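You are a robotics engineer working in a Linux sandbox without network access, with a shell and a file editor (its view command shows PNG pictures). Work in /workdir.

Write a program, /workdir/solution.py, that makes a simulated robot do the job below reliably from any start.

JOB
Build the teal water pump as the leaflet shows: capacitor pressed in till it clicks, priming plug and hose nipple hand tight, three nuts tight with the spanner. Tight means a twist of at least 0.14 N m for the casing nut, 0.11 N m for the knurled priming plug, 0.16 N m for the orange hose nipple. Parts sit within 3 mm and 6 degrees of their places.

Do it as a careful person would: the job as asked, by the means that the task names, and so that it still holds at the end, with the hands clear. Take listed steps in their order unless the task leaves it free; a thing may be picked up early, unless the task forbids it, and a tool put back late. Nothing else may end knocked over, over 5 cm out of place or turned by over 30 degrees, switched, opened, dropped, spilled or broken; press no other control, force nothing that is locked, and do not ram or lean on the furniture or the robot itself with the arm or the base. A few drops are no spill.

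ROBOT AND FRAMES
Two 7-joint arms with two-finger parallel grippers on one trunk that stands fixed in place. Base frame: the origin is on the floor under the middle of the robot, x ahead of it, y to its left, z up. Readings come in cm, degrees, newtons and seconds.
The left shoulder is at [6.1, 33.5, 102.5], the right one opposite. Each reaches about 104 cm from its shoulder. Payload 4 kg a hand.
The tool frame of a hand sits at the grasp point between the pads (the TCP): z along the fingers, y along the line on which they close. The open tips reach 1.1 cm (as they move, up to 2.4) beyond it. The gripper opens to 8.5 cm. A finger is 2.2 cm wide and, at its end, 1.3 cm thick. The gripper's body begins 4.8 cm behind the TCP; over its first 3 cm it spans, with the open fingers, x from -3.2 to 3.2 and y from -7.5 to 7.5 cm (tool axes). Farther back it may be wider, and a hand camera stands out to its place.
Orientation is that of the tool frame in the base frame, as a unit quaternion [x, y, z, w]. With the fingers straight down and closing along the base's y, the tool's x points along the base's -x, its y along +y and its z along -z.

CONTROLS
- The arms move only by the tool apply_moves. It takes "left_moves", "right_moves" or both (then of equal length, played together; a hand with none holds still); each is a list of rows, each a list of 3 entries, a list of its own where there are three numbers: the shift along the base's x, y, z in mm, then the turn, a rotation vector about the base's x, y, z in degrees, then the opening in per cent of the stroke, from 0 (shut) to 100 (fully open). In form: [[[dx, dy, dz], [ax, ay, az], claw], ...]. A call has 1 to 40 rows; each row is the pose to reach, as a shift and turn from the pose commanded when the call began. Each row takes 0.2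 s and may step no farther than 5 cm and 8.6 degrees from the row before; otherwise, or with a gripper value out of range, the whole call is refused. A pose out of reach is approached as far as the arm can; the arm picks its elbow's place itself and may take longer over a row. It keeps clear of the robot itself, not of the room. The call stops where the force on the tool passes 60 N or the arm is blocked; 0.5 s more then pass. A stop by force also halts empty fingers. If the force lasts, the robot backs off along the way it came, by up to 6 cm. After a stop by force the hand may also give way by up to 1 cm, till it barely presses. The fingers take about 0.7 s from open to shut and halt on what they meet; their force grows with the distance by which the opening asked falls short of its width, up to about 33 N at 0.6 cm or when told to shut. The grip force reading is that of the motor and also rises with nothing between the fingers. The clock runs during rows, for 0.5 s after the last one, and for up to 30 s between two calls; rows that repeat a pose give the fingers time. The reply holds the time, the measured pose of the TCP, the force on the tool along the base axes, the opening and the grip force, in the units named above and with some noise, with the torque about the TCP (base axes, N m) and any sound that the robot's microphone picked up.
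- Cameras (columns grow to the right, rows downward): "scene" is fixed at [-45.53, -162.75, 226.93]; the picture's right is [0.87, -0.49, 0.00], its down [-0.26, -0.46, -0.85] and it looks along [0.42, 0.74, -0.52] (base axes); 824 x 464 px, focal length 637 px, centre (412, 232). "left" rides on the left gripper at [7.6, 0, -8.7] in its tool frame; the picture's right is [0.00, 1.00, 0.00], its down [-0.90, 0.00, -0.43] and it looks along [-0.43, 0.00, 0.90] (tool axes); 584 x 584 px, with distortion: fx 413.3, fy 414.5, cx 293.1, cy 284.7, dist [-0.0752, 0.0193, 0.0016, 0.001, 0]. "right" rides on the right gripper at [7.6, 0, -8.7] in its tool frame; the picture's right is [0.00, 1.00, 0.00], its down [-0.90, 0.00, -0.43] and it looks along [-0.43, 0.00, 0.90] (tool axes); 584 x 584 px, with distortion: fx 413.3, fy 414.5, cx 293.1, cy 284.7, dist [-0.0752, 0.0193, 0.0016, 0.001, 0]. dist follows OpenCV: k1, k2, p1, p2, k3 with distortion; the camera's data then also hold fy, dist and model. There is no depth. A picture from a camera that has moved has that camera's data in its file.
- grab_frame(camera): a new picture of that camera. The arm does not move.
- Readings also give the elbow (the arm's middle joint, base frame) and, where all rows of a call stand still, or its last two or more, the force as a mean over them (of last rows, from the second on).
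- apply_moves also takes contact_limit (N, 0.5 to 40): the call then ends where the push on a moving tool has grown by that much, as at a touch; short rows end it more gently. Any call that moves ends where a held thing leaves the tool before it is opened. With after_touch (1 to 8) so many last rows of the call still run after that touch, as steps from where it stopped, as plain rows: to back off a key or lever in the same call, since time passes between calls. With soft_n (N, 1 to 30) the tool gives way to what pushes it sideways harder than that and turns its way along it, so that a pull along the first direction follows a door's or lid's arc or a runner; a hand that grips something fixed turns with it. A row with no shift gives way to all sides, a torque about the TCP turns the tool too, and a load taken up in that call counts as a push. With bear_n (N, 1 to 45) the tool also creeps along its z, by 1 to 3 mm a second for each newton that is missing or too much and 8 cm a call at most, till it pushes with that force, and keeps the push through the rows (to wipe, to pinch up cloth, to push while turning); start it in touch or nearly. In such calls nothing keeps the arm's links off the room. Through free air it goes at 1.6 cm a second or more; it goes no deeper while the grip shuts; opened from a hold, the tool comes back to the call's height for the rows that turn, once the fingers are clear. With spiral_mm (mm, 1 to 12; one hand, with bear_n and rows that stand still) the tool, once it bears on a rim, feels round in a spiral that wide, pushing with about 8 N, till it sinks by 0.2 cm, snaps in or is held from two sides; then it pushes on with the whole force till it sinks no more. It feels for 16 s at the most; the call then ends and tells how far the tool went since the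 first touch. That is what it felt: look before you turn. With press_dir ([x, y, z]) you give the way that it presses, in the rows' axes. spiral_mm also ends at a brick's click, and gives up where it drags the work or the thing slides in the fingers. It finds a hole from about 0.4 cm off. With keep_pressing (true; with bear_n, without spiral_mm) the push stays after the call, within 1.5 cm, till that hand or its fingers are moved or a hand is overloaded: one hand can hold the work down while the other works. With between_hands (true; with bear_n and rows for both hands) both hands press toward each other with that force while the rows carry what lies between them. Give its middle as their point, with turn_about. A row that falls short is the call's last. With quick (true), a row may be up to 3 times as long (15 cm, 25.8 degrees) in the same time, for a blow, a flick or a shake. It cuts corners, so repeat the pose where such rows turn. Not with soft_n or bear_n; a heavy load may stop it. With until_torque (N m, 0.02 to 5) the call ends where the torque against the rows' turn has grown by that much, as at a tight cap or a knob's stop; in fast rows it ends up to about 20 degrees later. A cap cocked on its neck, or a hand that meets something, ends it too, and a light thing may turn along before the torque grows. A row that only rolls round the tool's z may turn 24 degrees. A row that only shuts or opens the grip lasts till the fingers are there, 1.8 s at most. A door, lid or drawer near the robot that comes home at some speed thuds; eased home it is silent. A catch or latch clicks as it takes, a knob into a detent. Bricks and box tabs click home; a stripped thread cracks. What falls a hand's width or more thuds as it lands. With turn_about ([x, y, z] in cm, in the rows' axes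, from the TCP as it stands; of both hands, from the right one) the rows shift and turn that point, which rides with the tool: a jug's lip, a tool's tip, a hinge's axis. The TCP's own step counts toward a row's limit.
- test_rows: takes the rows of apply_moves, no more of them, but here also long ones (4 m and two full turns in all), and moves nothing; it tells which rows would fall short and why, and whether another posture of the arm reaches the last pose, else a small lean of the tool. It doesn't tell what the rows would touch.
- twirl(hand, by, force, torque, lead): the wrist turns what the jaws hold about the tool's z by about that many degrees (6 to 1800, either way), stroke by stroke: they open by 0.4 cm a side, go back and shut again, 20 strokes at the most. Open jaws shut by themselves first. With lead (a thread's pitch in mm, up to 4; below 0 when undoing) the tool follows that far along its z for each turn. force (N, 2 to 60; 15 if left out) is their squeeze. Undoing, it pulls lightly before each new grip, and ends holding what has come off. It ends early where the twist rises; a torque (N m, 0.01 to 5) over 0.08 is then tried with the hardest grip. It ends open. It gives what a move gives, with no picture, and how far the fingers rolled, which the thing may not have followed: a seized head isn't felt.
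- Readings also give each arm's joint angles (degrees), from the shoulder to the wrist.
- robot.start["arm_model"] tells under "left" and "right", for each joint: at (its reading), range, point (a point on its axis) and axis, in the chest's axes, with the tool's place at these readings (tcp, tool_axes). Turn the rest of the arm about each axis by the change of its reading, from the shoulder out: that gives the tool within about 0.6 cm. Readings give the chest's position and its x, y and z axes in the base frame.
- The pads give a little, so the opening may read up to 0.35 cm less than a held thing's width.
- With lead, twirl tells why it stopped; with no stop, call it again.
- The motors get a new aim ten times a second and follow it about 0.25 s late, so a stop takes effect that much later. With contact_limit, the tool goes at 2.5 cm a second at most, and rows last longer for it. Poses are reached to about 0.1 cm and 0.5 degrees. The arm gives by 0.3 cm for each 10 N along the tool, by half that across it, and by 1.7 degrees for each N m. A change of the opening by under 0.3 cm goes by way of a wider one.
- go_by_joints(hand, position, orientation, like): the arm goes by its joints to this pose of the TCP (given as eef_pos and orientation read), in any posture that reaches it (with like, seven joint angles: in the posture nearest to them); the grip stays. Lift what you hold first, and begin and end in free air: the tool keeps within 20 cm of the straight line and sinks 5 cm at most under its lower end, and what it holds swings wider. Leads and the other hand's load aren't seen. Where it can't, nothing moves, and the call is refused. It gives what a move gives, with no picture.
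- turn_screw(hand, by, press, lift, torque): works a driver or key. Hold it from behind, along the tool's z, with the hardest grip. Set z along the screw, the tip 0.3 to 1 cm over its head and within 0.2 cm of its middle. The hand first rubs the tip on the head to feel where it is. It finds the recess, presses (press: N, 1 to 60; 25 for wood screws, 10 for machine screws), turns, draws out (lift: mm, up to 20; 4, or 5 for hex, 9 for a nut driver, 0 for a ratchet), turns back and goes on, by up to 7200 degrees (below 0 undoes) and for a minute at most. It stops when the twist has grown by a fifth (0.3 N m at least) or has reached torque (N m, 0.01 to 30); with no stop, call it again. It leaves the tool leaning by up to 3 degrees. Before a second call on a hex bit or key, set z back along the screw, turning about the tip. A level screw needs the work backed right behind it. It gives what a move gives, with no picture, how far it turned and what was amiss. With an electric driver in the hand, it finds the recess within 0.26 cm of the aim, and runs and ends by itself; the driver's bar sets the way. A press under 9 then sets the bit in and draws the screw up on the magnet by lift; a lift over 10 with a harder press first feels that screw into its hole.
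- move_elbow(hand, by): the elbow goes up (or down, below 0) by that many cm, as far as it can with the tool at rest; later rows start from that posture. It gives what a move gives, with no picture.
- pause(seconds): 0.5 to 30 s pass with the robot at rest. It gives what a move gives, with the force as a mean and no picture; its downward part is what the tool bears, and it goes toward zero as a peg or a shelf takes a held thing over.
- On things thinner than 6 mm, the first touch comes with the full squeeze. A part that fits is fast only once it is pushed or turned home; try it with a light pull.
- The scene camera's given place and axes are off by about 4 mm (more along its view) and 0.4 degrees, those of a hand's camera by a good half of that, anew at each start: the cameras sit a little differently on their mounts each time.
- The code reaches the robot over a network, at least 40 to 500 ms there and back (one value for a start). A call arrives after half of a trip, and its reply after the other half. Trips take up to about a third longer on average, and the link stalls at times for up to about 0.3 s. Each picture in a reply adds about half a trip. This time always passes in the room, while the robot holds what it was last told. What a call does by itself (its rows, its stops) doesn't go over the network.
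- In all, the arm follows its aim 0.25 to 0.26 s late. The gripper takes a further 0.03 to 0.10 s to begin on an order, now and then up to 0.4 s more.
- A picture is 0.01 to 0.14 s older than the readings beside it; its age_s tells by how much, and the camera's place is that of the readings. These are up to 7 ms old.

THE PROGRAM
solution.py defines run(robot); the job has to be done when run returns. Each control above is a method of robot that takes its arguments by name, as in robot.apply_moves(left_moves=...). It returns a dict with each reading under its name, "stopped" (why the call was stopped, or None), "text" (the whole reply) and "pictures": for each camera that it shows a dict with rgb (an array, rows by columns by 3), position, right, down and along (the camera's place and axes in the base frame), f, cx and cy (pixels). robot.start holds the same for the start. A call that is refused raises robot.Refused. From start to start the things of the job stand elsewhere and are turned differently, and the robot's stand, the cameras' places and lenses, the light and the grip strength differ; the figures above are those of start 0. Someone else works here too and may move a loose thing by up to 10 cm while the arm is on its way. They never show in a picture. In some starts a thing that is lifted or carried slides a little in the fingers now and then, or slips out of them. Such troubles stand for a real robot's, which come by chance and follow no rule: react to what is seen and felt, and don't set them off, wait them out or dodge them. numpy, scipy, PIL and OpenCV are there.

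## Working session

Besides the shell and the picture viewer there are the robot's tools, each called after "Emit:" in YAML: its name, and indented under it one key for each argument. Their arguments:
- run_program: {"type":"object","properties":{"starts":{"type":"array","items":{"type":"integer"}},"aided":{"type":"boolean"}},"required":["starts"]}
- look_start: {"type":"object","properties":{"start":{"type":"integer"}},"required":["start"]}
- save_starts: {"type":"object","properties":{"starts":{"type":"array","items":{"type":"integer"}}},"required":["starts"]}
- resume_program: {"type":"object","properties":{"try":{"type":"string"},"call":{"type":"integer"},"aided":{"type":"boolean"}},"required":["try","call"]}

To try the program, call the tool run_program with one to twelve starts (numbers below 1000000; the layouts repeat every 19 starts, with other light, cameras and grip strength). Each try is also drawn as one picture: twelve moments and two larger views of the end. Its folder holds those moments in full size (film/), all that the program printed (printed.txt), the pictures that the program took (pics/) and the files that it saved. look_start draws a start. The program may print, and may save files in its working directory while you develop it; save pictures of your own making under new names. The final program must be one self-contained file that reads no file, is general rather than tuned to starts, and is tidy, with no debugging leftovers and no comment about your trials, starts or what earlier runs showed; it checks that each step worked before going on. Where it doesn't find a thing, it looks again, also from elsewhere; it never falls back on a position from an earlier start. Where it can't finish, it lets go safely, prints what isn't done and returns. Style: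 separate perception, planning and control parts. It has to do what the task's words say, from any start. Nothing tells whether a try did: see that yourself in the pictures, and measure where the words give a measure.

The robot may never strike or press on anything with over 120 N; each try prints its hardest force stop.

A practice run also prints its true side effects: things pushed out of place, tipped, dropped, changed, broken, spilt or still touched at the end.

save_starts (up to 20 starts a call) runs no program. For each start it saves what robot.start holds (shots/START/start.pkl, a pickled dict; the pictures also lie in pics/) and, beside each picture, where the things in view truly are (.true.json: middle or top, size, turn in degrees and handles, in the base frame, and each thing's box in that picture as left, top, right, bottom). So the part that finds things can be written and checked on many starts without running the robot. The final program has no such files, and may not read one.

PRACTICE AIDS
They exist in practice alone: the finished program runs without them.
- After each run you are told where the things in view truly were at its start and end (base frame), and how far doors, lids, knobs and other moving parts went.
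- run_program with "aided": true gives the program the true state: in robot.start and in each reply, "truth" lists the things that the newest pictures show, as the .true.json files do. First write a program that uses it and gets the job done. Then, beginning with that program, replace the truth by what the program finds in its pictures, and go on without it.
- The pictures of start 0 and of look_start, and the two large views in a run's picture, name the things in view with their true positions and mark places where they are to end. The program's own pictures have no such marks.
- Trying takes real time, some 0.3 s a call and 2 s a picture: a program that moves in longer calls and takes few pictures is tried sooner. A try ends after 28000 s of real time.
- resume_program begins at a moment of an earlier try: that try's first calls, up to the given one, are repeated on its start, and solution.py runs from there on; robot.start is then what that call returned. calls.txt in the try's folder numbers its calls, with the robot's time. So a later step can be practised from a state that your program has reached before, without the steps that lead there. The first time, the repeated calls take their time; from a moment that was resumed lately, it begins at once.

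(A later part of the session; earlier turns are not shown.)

```bash
cd /workdir; cat dev/src/60_job.py | sed -n 1,520p
```

```text
# ======================================================================================
# The job
# ======================================================================================

BENCH_GUESS = 74.0
WORK_AREA = (46.0, 91.0, -4.0, 62.0)
LEVEL_VIEWS = ((54, 42, 36, 0, 25), (70, 44, 36, 0, 25), (68, 14, 36, 0, 25), (52, 14, 32, 0, 25))
SLANTED_VIEWS = ((66, 24, 37, -65, 15), (60, 30, 37, 0, 0), (66, 30, 37, 60, 15), (76, 32, 34, 0, 55))
LOOSE = (HOUSING, CASING, SHIELD, GASKET, IMPELLER, ROTOR, SPANNER, BEARING, NIPPLE, CAPACITOR, SEAL, PLUG)
LIKELY = 0.3                # an outline's score that confirms a thing where it is expected


@dataclass(eq=False)
class Thing:
    """A loose part: where it was last seen lying and, while it is carried, its pose in the hand."""
    part: Part
    pose: np.ndarray = None
    held: np.ndarray = None
    near: np.ndarray = None     # where it was lost from sight
    home: np.ndarray = None     # where it is put back
    shun: tuple = ()            # poses of the hand at which the fingers met something beside it


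class Job:
    def __init__(self, robot):
        self.arm = Arm(robot)
        self.bench = BENCH_GUESS
        self.things = [Thing(part) for part in (*LOOSE, NUT, NUT, NUT)]
        self.pump = None
        self.look = HOUSING             # how the pump looks by now
        self.height = ROTOR.rest + ROTOR.height
        self.carried = None
        self.maps = {}                  # of the bench as it was found
        self.key = 0.0                  # the turn of the shaft's flat in the housing
        self.strokes = 0                # made on the nut in work
        self.spanner_turns = []
        self.threaded = False           # whether the fitting in work has taken its thread

    # ---------------------------------------------------------------- finding things

    def thing(self, part):
        return next(thing for thing in self.things if thing.part is part)

    def clear(self, hang=2.6):
        """The height at which the tool passes over everything with so much hanging below it."""
        return self.bench + self.height + 1.5 + hang

    def sweep(self, stations):
        views = []
        for x, y, distance, yaw, tilt in stations:
            pose = view_pose(np.array([x, y, self.bench]), distance, yaw, tilt)
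            self.arm.travel(self.arm.kinematics.within_reach(pose), self.clear())
            views.append(self.arm.look())
        return views

    def taken(self, thing, core=5.0):
        """Places that belong to other things, each with its radius."""
        places = [(other.pose, other.part.radius) for other in self.things
                  if other is not thing and other.pose is not None]
        if self.pump is None:
            return places
        studs = [(frame(self.stud(angle)), 1.0) for angle in STUD_ANGLES if thing.part is NUT]
        return places + studs + [(self.pump, core)]

    def pump_bodies(self):
        if self.pump is None:
            return []
        bodies = [(FINS + STUDS + ring(1.5, self.height)).points, CAPACITOR.body * [1.2, 1.2, 1] + CAPACITOR_SEAT.foot]
        bodies += [np.r_[CASING.body, OUTLET.points] + CASING_SEAT.foot] if self.look is CLOSED else []
        return [place(self.pump, points) for points in bodies]

    def bodies(self, thing):
        """Everything that is known but one thing, each as points whose hull holds it."""
        return self.pump_bodies() + [place(other.pose, other.part.body) for other in self.things
                                     if other is not thing and other.pose is not None]

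    def survey(self):
        """Calibrates the camera and finds the bench and the parts on it."""
        arm = self.arm
        arm.robot.go_by_joints(hand="right", position=[37, -35, 108], orientation=[0, 1, 0, 0])
        level, slanted = self.sweep(LEVEL_VIEWS), self.sweep(SLANTED_VIEWS)
        arm.mount = calibrate(level + slanted)
        for view in level + slanted:
            view.correct(arm.mount)
        heights = []
        for thing in self.things:
            found = detect(level, thing.part, self.bench + thing.part.rest, WORK_AREA, self.taken(thing), rise=0.3)
            if found and found[0][1] > thing.part.sure:
                thing.pose = found[0][0]
                heights.append(thing.pose[2, 3] - thing.part.rest)
        if not heights:
            raise Failed("no part of the pump is to be seen")
        self.bench = float(np.median(heights))
        for thing in self.things:
            if thing.pose is not None:
                thing.pose[2, 3] = self.bench + thing.part.rest
        for stations, views in ((LEVEL_VIEWS, level), (SLANTED_VIEWS, slanted)):
            self.maps[stations] = [bench_map(view, self.bench) for view in views]
        housing = self.thing(HOUSING)
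        self.pump = self.search(housing) if housing.pose is None else housing.pose
        self.things.remove(housing)

    def leads(self, thing):
        """Points where a lost thing may rest: where it was lost, where something like it shows, or on the pump."""
        part, taken = thing.part, self.taken(thing)
        if thing.near is not None and (self.pump is None or gap(thing.near, self.pump) > 6.0):
            yield np.r_[thing.near[:2, 3], self.bench]
        for stations in (LEVEL_VIEWS, SLANTED_VIEWS):
            views = self.sweep(stations)
            found = [fit for rest in {part.rest, 0.0} for fit in detect(views, part, self.bench + rest, WORK_AREA, taken)]
            found = [(np.r_[pose[:2, 3], self.bench], score) for pose, score in sorted(found, key=lambda fit: -fit[1])]
            yield from [point for point, score in found[:2] if score > part.sure]
            maps = [bench_map(without(view, self.bodies(thing)), self.bench) for view in views]
            yield from novelties(maps, self.maps[stations], part, self.bench)[:10]
            yield from [point for point, score in found[:2] if score > 0.2]
            if self.pump is not None and stations is LEVEL_VIEWS:
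                views = self.look_round(self.pump[:3, 3] + UP * (self.height - 3), 26)
                found = [fit for rise in np.arange(6.0, self.height + 0.5) for fit in
                         detect(views, part, self.bench + rise, around(self.pump, 9.0), self.hidden(thing), 1, 0.6)]
                yield from [pose[:3, 3] - UP for pose, score in sorted(found, key=lambda fit: -fit[1])[:2] if score > 0.2]

    def hidden(self, thing):
        """Places where something else would pass for a thing."""
        return self.taken(thing, 1.5 if thing.part.colour == "grey" else 0.0)

    def look_round(self, point, distance):
        """Three pictures of a place, from above and from the sides that the pump doesn't hide."""
        arm, views = self.arm, []
        away = 180.0 if self.pump is None else bearing_of(point - self.pump[:3, 3])
        obstacles = np.vstack([point, *self.bodies(None)])
        for offset in (polar(1, away), polar(distance / 3, away - 70), polar(distance / 3, away + 70)):
            pose = view_pose(np.minimum(point + offset, [86, 53, 999]), distance)
            while clearance(arm.kinematics.within_reach(pose), STROKE, obstacles) < 2.5:
                pose = raised(pose, 1.0)
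            arm.travel(arm.kinematics.within_reach(pose), self.clear())
            views.append(without(arm.look(), self.pump_bodies()[:1] if point[2] < self.bench + 4 else []))
        return views

    def search(self, thing):
        """The pose of a lost thing, whichever way up it rests."""
        part, seen, best = thing.part, [], (None, 0.0)
        self.arm.grip(STROKE)
        for point in self.leads(thing):
            if all(np.linalg.norm(point - other) > 1.2 + 0.3 * part.extent for other in seen):
                seen.append(point)
                views = self.look_round(point, 16.5 + max(part.extent, part.height / 2))
                best = max(best, study(views, part, point, self.hidden(thing)), key=lambda fit: fit[1])
                if best[1] > part.sure or (best[1] > LIKELY and len(seen) > 3):
                    return best[0]
        if best[1] > 0.25:
            return best[0]
        raise Failed(f"the {part.name} is not to be found")

    def lose(self, thing, near):
        if thing.near is None or gap(near, thing.near) > 1.0:
            thing.shun = ()
        thing.pose, thing.near = None, near

    def spot(self, thing):
        """Renews a thing's pose from close by."""
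        view, was, part = self.arm.look(), thing.pose, thing.part
        if lean_of(was) > 0.1:
            found = [refine([view], part.outline, was, (0.3, 0.3, 0, 0, 0, 3 * bool(part.period)))]
        else:
            found = detect([view], part, was[2, 3], around(was, 1.0), count=2)
        if found and found[0][1] > LIKELY:
            pose = found[0][0]
            spin = wrap(yaw_of(pose) - yaw_of(was), part.period) if part.period else 0.0
            thing.pose = frame(pose[:3, 3], turn(UP, spin) @ was[:3, :3])
            if gap(pose, was) < 0.6:
                return view
        else:
            self.lose(thing, was)
        raise Failed("it was not where it had been")

    def sight_pump(self, view):
        """Renews the pump's pose from a picture; if it isn't where it was, finds it anew."""
        if self.carried:
            view = past(view, self.carried.part, self.carried.held)
        pose, score = refine([view], self.look.outline, self.pump, (0.4, 0.4, 0, 0, 0, 3))
        if score < LIKELY:
            self.find_pump()
            raise Failed("the pump was not where it had been")
        self.pump = pose

    def find_pump(self, *looks):
        """Finds the pump round its last place, as it has looked so far or in other ways."""
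        arm, thing = self.arm, self.carried
        for yaw, distance in ((0, 22), (-30, 28), (30, 28)):
            pose = view_pose(self.pump[:3, 3] + UP * self.height, distance, yaw)
            if thing:
                pose = shifted(pose, polar(-8.0, yaw + 60 * (thing.part is SPANNER)))
            arm.travel(arm.kinematics.within_reach(pose), self.clear(self.hang()))
            view = past(arm.look(), thing.part, thing.held) if thing else arm.look()
            for look in (self.look, *looks):
                found = detect([view], look, self.bench, around(self.pump, 13.0), count=3)
                if found and found[0][1] > LIKELY:
                    pose = found[0][0]
                    options = [turned(pose, a, pose[:3, 3]) for a in np.arange(0, 360, look.period)]
                    pose = min(options, key=lambda option: abs(wrap(yaw_of(option) - yaw_of(self.pump))))
                    self.pump = refine([view], look.outline, pose, (0.3, 0.3, 0, 0, 0, 2))[0]
                    return
        raise Failed("the pump is not to be found")

    def overview(self, *looks):
        """A picture of the pump from straight above, between the open fingers; renews its pose."""
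        arm = self.arm
        for _ in range(2):
            pose = view_pose(self.pump[:3, 3] + UP * self.height, 17, yaw_of(self.pump) / 2)
            arm.travel(arm.kinematics.within_reach(pose), self.clear())
            arm.grip(STROKE)
            view = arm.look()
            for look in (*looks, self.look):
                pose, score = refine([view], look.outline, self.pump, (0.4, 0.4, 0, 0, 0, 3))
                if score > LIKELY:
                    self.pump = pose
                    return view
            self.find_pump(*looks)
        raise Failed("the pump doesn't show clearly")

    # ---------------------------------------------------------------- handling

    def hang(self):
        """How far below the tool point the fingers or their load reach."""
        return max(2.6, -(self.arm.pose[:3, :3] @ self.carried.held[:3, 3])[2]) if self.carried else 2.6

    def fetch(self, thing, grip, goal=None, period=0.0):
        """Takes a thing up from where it lies, with a grip that will also do at a goal."""
        arm, part = self.arm, thing.part
        if thing.pose is None:
            self.recover(thing)
        if part is IMPELLER:
            self.find_flat(thing)
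        if part is GASKET and (lean_of(thing.pose) > 0.1 or thing.pose[2, 3] < self.bench + part.rest - 0.4):
            grip = replace(grip, period=0)
        obstacles = np.vstack(self.bodies(thing))
        yaw, tilt = choose_grasp(arm.kinematics, grip, thing.pose, obstacles, goal, period, thing.shun)
        foot, tipped = thing.pose[:3, 3], tipping(thing.pose)
        if not part.period:
            thing.pose = tipped @ upright(foot, yaw - grip.yaw)
        on_part = inverse(thing.pose) @ tipped @ grip.pose(foot, yaw, tilt)
        above = max(0.0, part.height - grip.low) + 0.8
        arm.travel(arm.kinematics.within_reach(thing.pose @ raised(on_part, above + 2.7)), self.clear(),
                   [thing.pose @ on_part])
        arm.grip(grip.width + grip.spare)
        self.spot(thing)
        if arm.move(thing.pose @ raised(on_part, above), pace=0.5, contact_limit=6):
            thing.shun += (thing.pose @ on_part,)
            raise Failed("the fingers met something")
        self.take(thing, thing.pose, thing.pose @ on_part, grip.width, 0.25 + max(0.0, -grip.low))
        self.check_hold(arm.look())

    def take(self, thing, pose, grasp, width, short):
        """Goes down round a thing, shuts the fingers and lifts it; they may stop so far short of the grasp."""
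        arm, opening = self.arm, self.arm.opening
        touched = arm.move(grasp, pace=0.25, contact_limit=5)
        if arm.pose[2, 3] > grasp[2, 3] + short:
            thing.shun += (grasp,)
            raise Failed("the fingers met something")
        if not touched:
            arm.settle(grasp, 0.06, 2)
        if abs(arm.grip(0.0) - width) > 0.4:
            arm.grip(opening)
            thing.shun += (grasp,)
            raise Failed("the fingers did not close on it")
        thing.held, self.carried, arm.load = inverse(arm.pose) @ pose, thing, arm.width
        if thing.home is None or thing.part is not SPANNER:
            thing.home = pose
        arm.step(UP * 3.0, pace=1.0)

    def recover(self, thing):
        """Finds a lost thing, and stands it up again if it has fallen over."""
        for _ in range(5):
            pose = self.search(thing)
            if lean_of(pose) < LEANING or thing.part.solid is None:
                thing.pose = pose
                return
            self.lose(thing, frame(waist(thing.part, pose)[0]))
            self.turn_over(thing, pose)
        raise Failed("it doesn't stay upright")

    def turn_over(self, thing, pose):
        """Takes a fallen part and sets it down upright, or at least so that it can be stood up next."""
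        arm, part = self.arm, thing.part
        ground = Ground([bench_map(view, self.bench) for view in self.sweep(LEVEL_VIEWS)], self.bodies(thing), self.bench)
        lift = choose_lift(arm.kinematics, part, pose, ground, thing.shun)
        spot = choose_spot(arm.kinematics, part, pose, lift, ground)
        arm.grip(lift.width + LIFT_SPARE)
        arm.travel(raised(lift.grasp, 4.0), self.clear(9.0), [lift.grasp])
        self.take(thing, pose, lift.grasp, lift.width, 0.5)
        arm.travel(raised(spot, 3.0), self.clear(9.0), [spot])
        arm.settle(raised(spot, 1.2), 0.1, 2)
        arm.lower(2.0, 3, 0.08)
        self.part_with()
        arm.grip(lift.width + LIFT_SPARE)
        arm.step(UP * 4.0, pace=0.5)

    def check_hold(self, view):
        thing = self.carried
        held, score = in_hand(view, thing.part, thing.held)
        if score > 0.2:
            thing.held = held

    def holding(self, pose):
        """The hand's pose that gives the carried thing this pose."""
        return pose @ inverse(self.carried.held)

    def foot_height(self):
        """Of the carried thing, over the bench."""
        return (self.arm.pose @ self.carried.held)[2, 3] - self.bench

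    def release(self):
        self.carried = None
        self.arm.grip(self.arm.width + 0.7)

    def part_with(self):
        """Notes that the carried thing is no longer in the hand, and where that was."""
        thing = self.carried
        self.lose(thing, self.arm.pose @ thing.held @ frame(UP * min(thing.part.height / 2, 4.2)))
        self.carried, self.arm.load = None, 0.0

    def withdraw(self):
        """Takes the hand straight up, off whatever it is at."""
        arm = self.arm
        rise = self.clear(self.hang()) - arm.pose[2, 3]
        if rise > 0.5:
            arm.move(arm.kinematics.within_reach(raised(arm.aim, min(rise, 4.0))), pace=1.5)

    def put_back(self):
        """Sets the carried thing down where it was taken from."""
        arm, thing = self.arm, self.carried
        arm.travel(arm.kinematics.within_reach(self.holding(raised(thing.home, 3.0))), self.clear(self.hang()))
        if not self.holds_fallen():
            self.check_hold(arm.look())
        arm.settle(self.holding(raised(thing.home, 1.2)), 0.06, 3)
        arm.lower(1.2 if thing.part is SPANNER else 1.5, 5)
        if self.holds_fallen():
            self.part_with()
        else:
            thing.pose = thing.home
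        self.release()
        self.withdraw()

    def holds_fallen(self):
        return self.carried is not None and lean_of(self.carried.home) > LEANING

    def attempt(self, label, action, *arguments, tries=9):
        """Runs a step, and again after a mishap; every other time with a fresh grip."""
        for count in range(tries):
            try:
                if count:
                    self.withdraw()
                    if self.holds_fallen() or (self.carried and count % 2 == 0):
                        self.put_back()
                return action(*arguments)
            except (Failed, self.arm.robot.Refused) as trouble:
                print(f"{label}: {trouble}")
                if isinstance(trouble, Dropped):
                    self.part_with()
        raise Failed(label)

    # ---------------------------------------------------------------- moving the pump

    def tow(self, goal):
        """Draws the pump by its cup to where the hand can work on it from straight above."""
        arm = self.arm
        for _ in range(5):
            if stands_at(self.pump, goal):
                return
            if self.carried:
                self.put_back()
            route = tow_path(self.pump, goal)
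            lag = np.clip(-0.15 * (yaw_of(self.pump) + yaw_of(route[-1])), -15, 15)

            def at_cup(pump):
                return CUP_GRIP.pose(place(pump, CUP * [1, 1, 0]), yaw_of(pump) + lag)

            ahead = [at_cup(pump) for pump in (self.pump, *route[::4], route[-1])]
            arm.travel(ahead[0] @ frame((0, 0, -7)), self.clear(), ahead)
            arm.grip(CUP_GRIP.width + CUP_GRIP.spare)
            self.sight_pump(arm.look())
            route = tow_path(self.pump, goal)
            if arm.move(at_cup(self.pump), pace=0.5, contact_limit=10):
                raise Failed("the fingers met something at the cup")
            if abs(arm.grip(0.0) - CUP_GRIP.width) < 0.4:
                arm.follow([(at_cup(pump), 0.0) for pump in route + route[-1:] * 2])
                self.pump = route[-1]
            arm.grip(CUP_GRIP.width + CUP_GRIP.spare)
            self.find_pump()
        raise Failed("the pump doesn't follow to its working place")

    # ---------------------------------------------------------------- stacking

    def bring(self, seat, key):
        """Carries a part over its seat; gives its pose there for a height of its foot.

        key: its turn in the housing, if that matters.
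        """
        arm, part = self.arm, seat.part
        yaw = yaw_of(arm.pose @ self.carried.held)
        if seat.period:
            in_fingers = yaw - yaw_of(arm.pose)
            yaw = in_fingers + wrap(yaw_of(self.pump) + key - in_fingers, seat.period)
        else:
            yaw = np.clip(yaw, -20, 20)
        yaw -= yaw_of(self.pump)

        def above(height):
            return self.pump @ upright([*seat.foot[:2], height], yaw)

        passing = self.height + 0.8
        ahead = [self.holding(above(passing)), self.holding(above(seat.foot[2]))]
        if self.look is CLOSED:
            self.find_pump()
            arm.travel(self.holding(above(seat.entry + 2.5)), self.clear(self.hang()), ahead[1:])
        else:
            arm.travel(standoff(ahead[0], 5.0 + part.radius), self.clear(self.hang()), ahead)
            view = arm.look()
            self.sight_pump(view)
            self.check_hold(view)
            arm.move(self.holding(above(passing)))
        view = arm.look()
        self.check_hold(view)
        if part is NUT:
            self.sight_stud(view, above(STUD_TOP))
        return above

    def set_on(self, seat, key=0.0):
        """Brings the carried part to the pump and lowers it into its seat."""
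        arm, above = self.arm, self.bring(seat, key)
        depth = seat.reach or seat.foot[2]
        arm.move(self.holding(above(seat.entry + 1.0)), pace=1.5)
        arm.settle(self.holding(above(seat.entry + 0.25)), 0.045, 4)
        arm.heard = ""
        if depth > seat.entry:
            return
        if self.foot_height() > depth + 1.2:
            arm.lower(self.foot_height() - depth - 0.7, 6, 0.2)
        for force in (5, 10) if seat.reach else (5, 10, 0):
            if force:
                arm.lower(self.foot_height() - depth + 0.6, force, 0.08)
            else:
                arm.feel(8)
            if self.foot_height() < depth + seat.slack:
                return
        arm.move(self.holding(above(max(seat.entry + 1.0, self.foot_height()))), pace=0.8)
        raise Failed("it stops short of its seat")

    def seen_in(self, seat):
        """Looks whether a part sits in its place."""
        view = self.overview(seat.look) if seat.look else self.overview()
        part, expected = seat.part, self.pump @ frame(seat.foot)
        if part.period:
            expected = best_yaw([view], part.outline, expected, min(part.period, 60))
        pose, score = refine([view], part.outline, expected, (0.3, 0.3, 0.5, 2, 2, 3 * bool(part.period)), 0.005)
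        proud = pose[2, 3] - expected[2, 3] - (1.0 if part is CAPACITOR else 0.0)
        return score > part.sure and gap(pose, expected) < 0.3 and proud < 0.4 and lean_of(pose) < 5

    def fitted(self, seat):
        self.things.remove(self.thing(seat.part))
        self.height = max(self.height, seat.foot[2] + seat.part.height)
        self.look = seat.look or self.look

    def shaft_yaw(self):
        """The turn of the shaft's flat in the housing, seen against the black seal."""
        views = []
        for side in (3.2, -3.2):
            self.arm.travel(view_pose(place(self.pump, [0, side, SHAFT_TOP]), 14.5), self.bench + SHAFT_TOP + 2.5)
            views.append(self.arm.look())
        return wrap(shaft_flat(views, self.pump @ frame(ROTOR_SEAT.foot)) - yaw_of(self.pump))

    def stack(self, seat, station):
        """Puts one part of the stack into its place."""
        arm, part = self.arm, seat.part
        thing = self.thing(part)
        if thing.pose is None and not self.carried and self.seen_in(seat):
            if part is CAPACITOR:
                self.press_again(seat)
            return self.fitted(seat)
        self.tow(station)
        if not self.carried:
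            self.key = self.shaft_yaw() if part is IMPELLER else 0.0
            self.fetch(thing, seat.grip, self.pump @ upright(seat.foot, self.key), seat.period)
        self.set_on(seat, self.key)
        if part is CAPACITOR:
            self.press_home()
        if 3 < abs(self.key) < 40:
            play = np.copysign(5.0, self.key)
            arm.orbit(self.pump[:3, 3], -self.key - play)
            arm.orbit(self.pump[:3, 3], play)
        self.part_with()
        self.release()
        self.height = max(self.height, seat.foot[2] + part.height)
        self.withdraw()
        if not self.seen_in(seat):
            raise Failed("it is not seen in its place")
        return self.fitted(seat)

    def find_flat(self, thing):
        """Looks straight down the impeller's bore for its flat."""
        self.arm.travel(view_pose(thing.pose[:3, 3] + UP * 1.5, 15.5), self.clear())
        self.arm.grip(STROKE)
        view = self.spot(thing)
        thing.pose = with_flat_found(view, thing.pose)

    def press_home(self):
        """Presses the capacitor on until its catch is heard."""
        for force in (9, 13, 0):
            if "snap" in self.arm.heard or "click" in self.arm.heard:
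                return
            if force:
                self.arm.lower(0.8, force, 0.05)
        raise Failed("no click was heard")

    def press_again(self, seat):
        """Presses the shut fingers on a capacitor that stands in its cup, unless it is felt to be home."""
        arm = self.arm
        top = pinch(place(self.pump, seat.foot + UP * CAPACITOR.height), 0.0, 0.0, 10.0, -0.2)
        arm.grip(0.0)
        arm.travel(raised(top, 2.5), self.clear(), [top])
```

```bash
cd /workdir; cat dev/src/60_job.py | sed -n 520,800p
```

```text
        arm.travel(raised(top, 2.5), self.clear(), [top])
        arm.heard = ""
        arm.lower(3.0, 5)
        if arm.pose[2, 3] > top[2, 3] + 0.2:
            self.press_home()
        self.withdraw()

    # ---------------------------------------------------------------- nuts

    def stud(self, angle, height=0.0):
        return place(self.pump, polar(STUD_CIRCLE, angle, height))

    def sight_stud(self, view, expected):
        """Corrects the pump's place by the end of one stud."""
        pose, score = refine([view], STUD_END, expected, (0.2, 0.2, 0, 0, 0, 0), 0.02)
        if score > 0.4:
            self.pump = shifted(self.pump, (pose - expected)[:3, 3])

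    def nut_on(self, angle):
        """The axis of the nut that is seen on a stud, or None."""
        view = self.overview()
        stud = frame(self.stud(angle, 14.0))
        found = detect([view], NUT, stud[2, 3], around(stud, 0.6), count=2, rise=0.4)
        return self.stud(angle) if found and found[0][1] > NUT.sure else None

    def fit_nut(self, angle):
        """Sets a nut on a stud and runs it down with the fingers until it just bears."""
        arm, thing = self.arm, self.thing(NUT)
        self.tow(SCREWING_PLACE)
        centre = self.nut_on(angle) if thing.pose is None and not self.carried else None
        if centre is None:
            if not self.carried:
                self.fetch(thing, NUT_SEATS[angle].grip)
            self.set_on(NUT_SEATS[angle], angle + yaw_of(arm.pose @ thing.held) - yaw_of(arm.pose))
            centre = np.r_[(arm.pose @ thing.held)[:2, 3], self.bench]
            self.strokes = 0
            self.part_with()
        self.run_down(centre, nut_hand(centre, yaw_of(self.pump) + angle))
        self.things.remove(thing)
        self.withdraw()

    def reach_round(self, start, opening, ahead=()):
        """Brings the open fingers round a part that is on its thread."""
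        arm = self.arm
        arm.grip(opening)
        if np.linalg.norm((start - arm.pose)[:3, 3]) > 2.0:
            arm.travel(raised(start, 2.5), self.clear(), [start, *ahead])
        if arm.move(start, pace=0.3, contact_limit=6):
            raise Failed("the fingers met something beside it")

    def run_down(self, centre, start):
        """Turns a nut down stroke by stroke: fast at first, then feeling for its seat."""
        arm = self.arm
        self.reach_round(start, NUT_LOOSE + 0.3, [turned(start, -NUT_STROKE, centre)])
        arm.grip(NUT_SHUT)
        limit = self.strokes + NUT_STROKES + 20
        while self.strokes < limit:
            if abs(arm.width - 1.35) > 0.3:
                raise Failed("it is not between the fingers")
            if self.strokes < NUT_STROKES - 10:
                if arm.follow((nut_stroke(start, centre) + nut_regrip(start, centre)) * 4, quick=True):
                    raise Failed("the fingers met something beside the nut")
                self.strokes += 4
            elif self.turn_until_firm(start, centre):
                arm.grip(NUT_LOOSE + 0.3)
                return
            else:
                arm.follow(nut_regrip(start, centre), quick=True)
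                self.strokes += 1
        raise Failed("it doesn't take the thread")

    def turn_until_firm(self, start, centre):
        """One stroke on a nut; tells whether it has met resistance, and again right after a fresh grip."""
        arm, done, spin = self.arm, 0.0, 7.6
        while done < NUT_STROKE - 2:
            if not arm.follow(nut_stroke(start, centre, done, 1 + int((NUT_STROKE - done) / spin)), until_torque=0.06):
                break
            before, done = done, -wrap(yaw_of(arm.pose) - yaw_of(start))
            if spin < 7 and done - before < 12:
                return True
            spin = 4.0
            arm.grip(NUT_LOOSE - 0.3)
            arm.grip(NUT_SHUT)
        return False

    def aim_ring(self, angle, first):
        """Brings the spanner's ring square over a nut, as early in the sweep as the nut's corners allow."""
        arm, thing = self.arm, self.carried
        for count in range(7):
            view = arm.look()
            if count == 0:
                self.check_hold(view)
            sight = sight_ring(view, arm.pose @ thing.held, self.stud(angle, STUD_TOP))
            if sight is None:
                self.find_pump()
                raise Failed("the stud doesn't show through the ring")
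            spanner, stud, corner = sight
            thing.held = inverse(view.tool) @ spanner
            self.pump = shifted(self.pump, stud - self.stud(angle, STUD_TOP))
            limit = first + np.copysign(1.5, wrap(yaw_of(spanner) - first + 30))
            askew = wrap(limit - (limit - corner) % 60 - yaw_of(spanner))
            miss = (stud - spanner[:3, 3]) * [1, 1, 0]
            if np.linalg.norm(miss) < 0.05 and abs(askew) < 1.5:
                return
            arm.orbit(spanner[:3, 3], askew)
            arm.step(0.8 * miss, hold=3)

    def ring_on(self, angle, first):
        """Lowers the spanner's ring round a nut, and tries anew if it lands on top."""
        arm = self.arm
        for _ in range(3):
            self.aim_ring(angle, first)
            free = arm.force[2]
            arm.step(-UP * (self.foot_height() - 14.4), pace=0.2, hold=3)
            while arm.force[2] - free < 1.4:
                if self.foot_height() < NUT_FOOT + 0.2:
                    return
                arm.step(-UP * 0.15, hold=3)
            if self.foot_height() < NUT_FOOT + 0.42:
                return
            self.ring_off()
        raise Failed("the ring doesn't go on")

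    def ring_off(self):
        self.arm.step(UP * (STUD_TOP + 0.3 - self.foot_height()), pace=0.4, hold=1)

    def pull(self, centre, last):
        """Turns the spanner in small steps; tells how far, and whether the nut holds the twist."""
        arm, total, twist = self.arm, 0.0, 0.0
        while twist < NUT_TWIST and wrap(yaw_of(arm.aim @ self.carried.held) - last) > 0:
            step = 3.0 if twist < 0.09 else 1.5
            arm.orbit(centre, -step, hold=3)
            total, twist = total + step, arm.twist(centre)
            if twist > NUT_TWIST:
                arm.wait()
                twist = (twist + arm.twist(centre)) / 2
        arm.orbit(centre, 1.0 + 8 * max(twist, 0.0))
        return total, twist >= NUT_TWIST

    def tighten(self, angle):
        """Turns a nut with the spanner until it is tight; tells how far it turned."""
        arm, thing = self.arm, self.thing(SPANNER)
        self.tow(SCREWING_PLACE)
        if self.carried and abs(thing.held[2, 0]) > 0.06:
            self.put_back()
        if not self.carried:
            self.fetch(thing, SPANNER_GRIP)
        first, last = spanner_sweep(arm.kinematics, self.pump, angle)
        hovers = [self.holding(upright(self.stud(angle, STUD_TOP + 0.3), a)) for a in (first - 30, first, last)]
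        arm.travel(hovers[0], self.clear(), hovers[1:])
        total = 0.0
        for _ in range(10):
            self.ring_on(angle, first)
            turn_made, tight = self.pull(self.stud(angle), last)
            total += turn_made
            self.ring_off()
            if tight:
                self.withdraw()
                return total
        raise Failed("it doesn't get tight")

    def tighten_all(self):
        """Goes round the nuts until the other two have stayed tight since the last one was drawn down."""
        turns = self.spanner_turns
        while len(turns) < 5 or (max(turns[-2:]) > SPANNER_PLAY and len(turns) < 12):
            turns.append(self.tighten(STUD_ANGLES[len(turns) % 3]))

    def stow_spanner(self):
        if not self.carried and self.thing(SPANNER).pose is None:
            self.fetch(self.thing(SPANNER), SPANNER_GRIP)
        if self.carried:
            self.put_back()

    # ---------------------------------------------------------------- fittings

    def start_thread(self, seat):
        """Sets a fitting into its port, gives it its first turn and tries it with a light pull; gives its foot."""
        arm = self.arm
        self.set_on(seat)
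        foot = (arm.pose @ self.carried.held)[:3, 3]
        sink = 0.06 + FITTING_LEAD * FIRST_TURN / 360
        arm.follow([(raised(turned(arm.aim, -FIRST_TURN * share, foot), -sink * share), 0.0)
                    for share in np.linspace(0, 1, 23)[1:]])
        for _ in range(6):
            arm.step(UP * 0.1, hold=3)
            if arm.force[2] < -2.5:
                arm.step(-UP * 0.1)
                self.part_with()
                self.threaded = True
                arm.grip(seat.grip.width + 1.0)
                arm.orbit(foot, FIRST_TURN)
                return foot
        raise Failed("it doesn't take the thread")

    def screw_in(self, seat):
        """Sets a fitting into its port and turns it hand tight."""
        arm, thing = self.arm, self.thing(seat.part)
        self.tow(SCREWING_PLACE)
        if self.threaded:
            self.overview()
            foot = place(self.pump, seat.foot + UP * 0.25)
        else:
            if not self.carried:
                self.fetch(thing, seat.grip)
            foot = self.start_thread(seat)
        self.height = max(self.height, seat.entry + seat.part.height)
        self.reach_round(seat.grip.pose(foot, 0.0), seat.grip.width + 1.0)
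        stops = 0
        for _ in range(5):
            arm.call("twirl", hand="left", by=1440, force=15, torque=seat.twist, lead=10 * FITTING_LEAD)
            arm.opening = arm.width
            if arm.width < seat.grip.width / 2:
                self.threaded = False
                raise Failed("it has come out of its port")
            stops = stops + 1 if "rose to the torque" in arm.reply["text"] else 0
            if stops == 2:
                break
        else:
            raise Failed("it doesn't get tight")
        self.withdraw()
        if not self.seen_in(seat):
            raise Failed("it is not seen in its place")
        self.threaded = False
        self.fitted(seat)

    # ---------------------------------------------------------------- the whole

    def steps(self):
        yield "finding the parts", self.survey
        for seat in (CAPACITOR_SEAT, ROTOR_SEAT, BEARING_SEAT, SHIELD_SEAT, GASKET_SEAT, SEAL_SEAT, IMPELLER_SEAT):
            yield f"fitting the {seat.part.name}", self.stack, seat, STACKING_PLACE
        yield "fitting the casing", self.stack, CASING_SEAT, SCREWING_PLACE
        for number, angle in enumerate(STUD_ANGLES, 1):
            yield f"running down nut {number}", self.fit_nut, angle
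        yield "tightening the nuts", self.tighten_all
        yield "putting the spanner back", self.stow_spanner
        for seat in (PLUG_SEAT, NIPPLE_SEAT):
            yield f"screwing in the {seat.part.name}", self.screw_in, seat

    def park(self):
        """Sets down what is still held and takes the hand well clear."""
        if self.carried:
            self.put_back()
        self.arm.travel(frame(PARKING_PLACE + UP * self.bench, hand_axes(0)), self.clear())


def run(robot):
    job = Job(robot)
    steps = list(job.steps())
    try:
        while steps:
            job.attempt(*steps[0])
            del steps[0]
        print("The pump is built.")
    except Exception as trouble:
        print(f"Stopped ({trouble}). Not done: " + "; ".join(label for label, *_ in steps))
    try:
        job.attempt("taking the hand away", job.park, tries=3)
    except Failed:
        print("The hand could not be taken away.")
```

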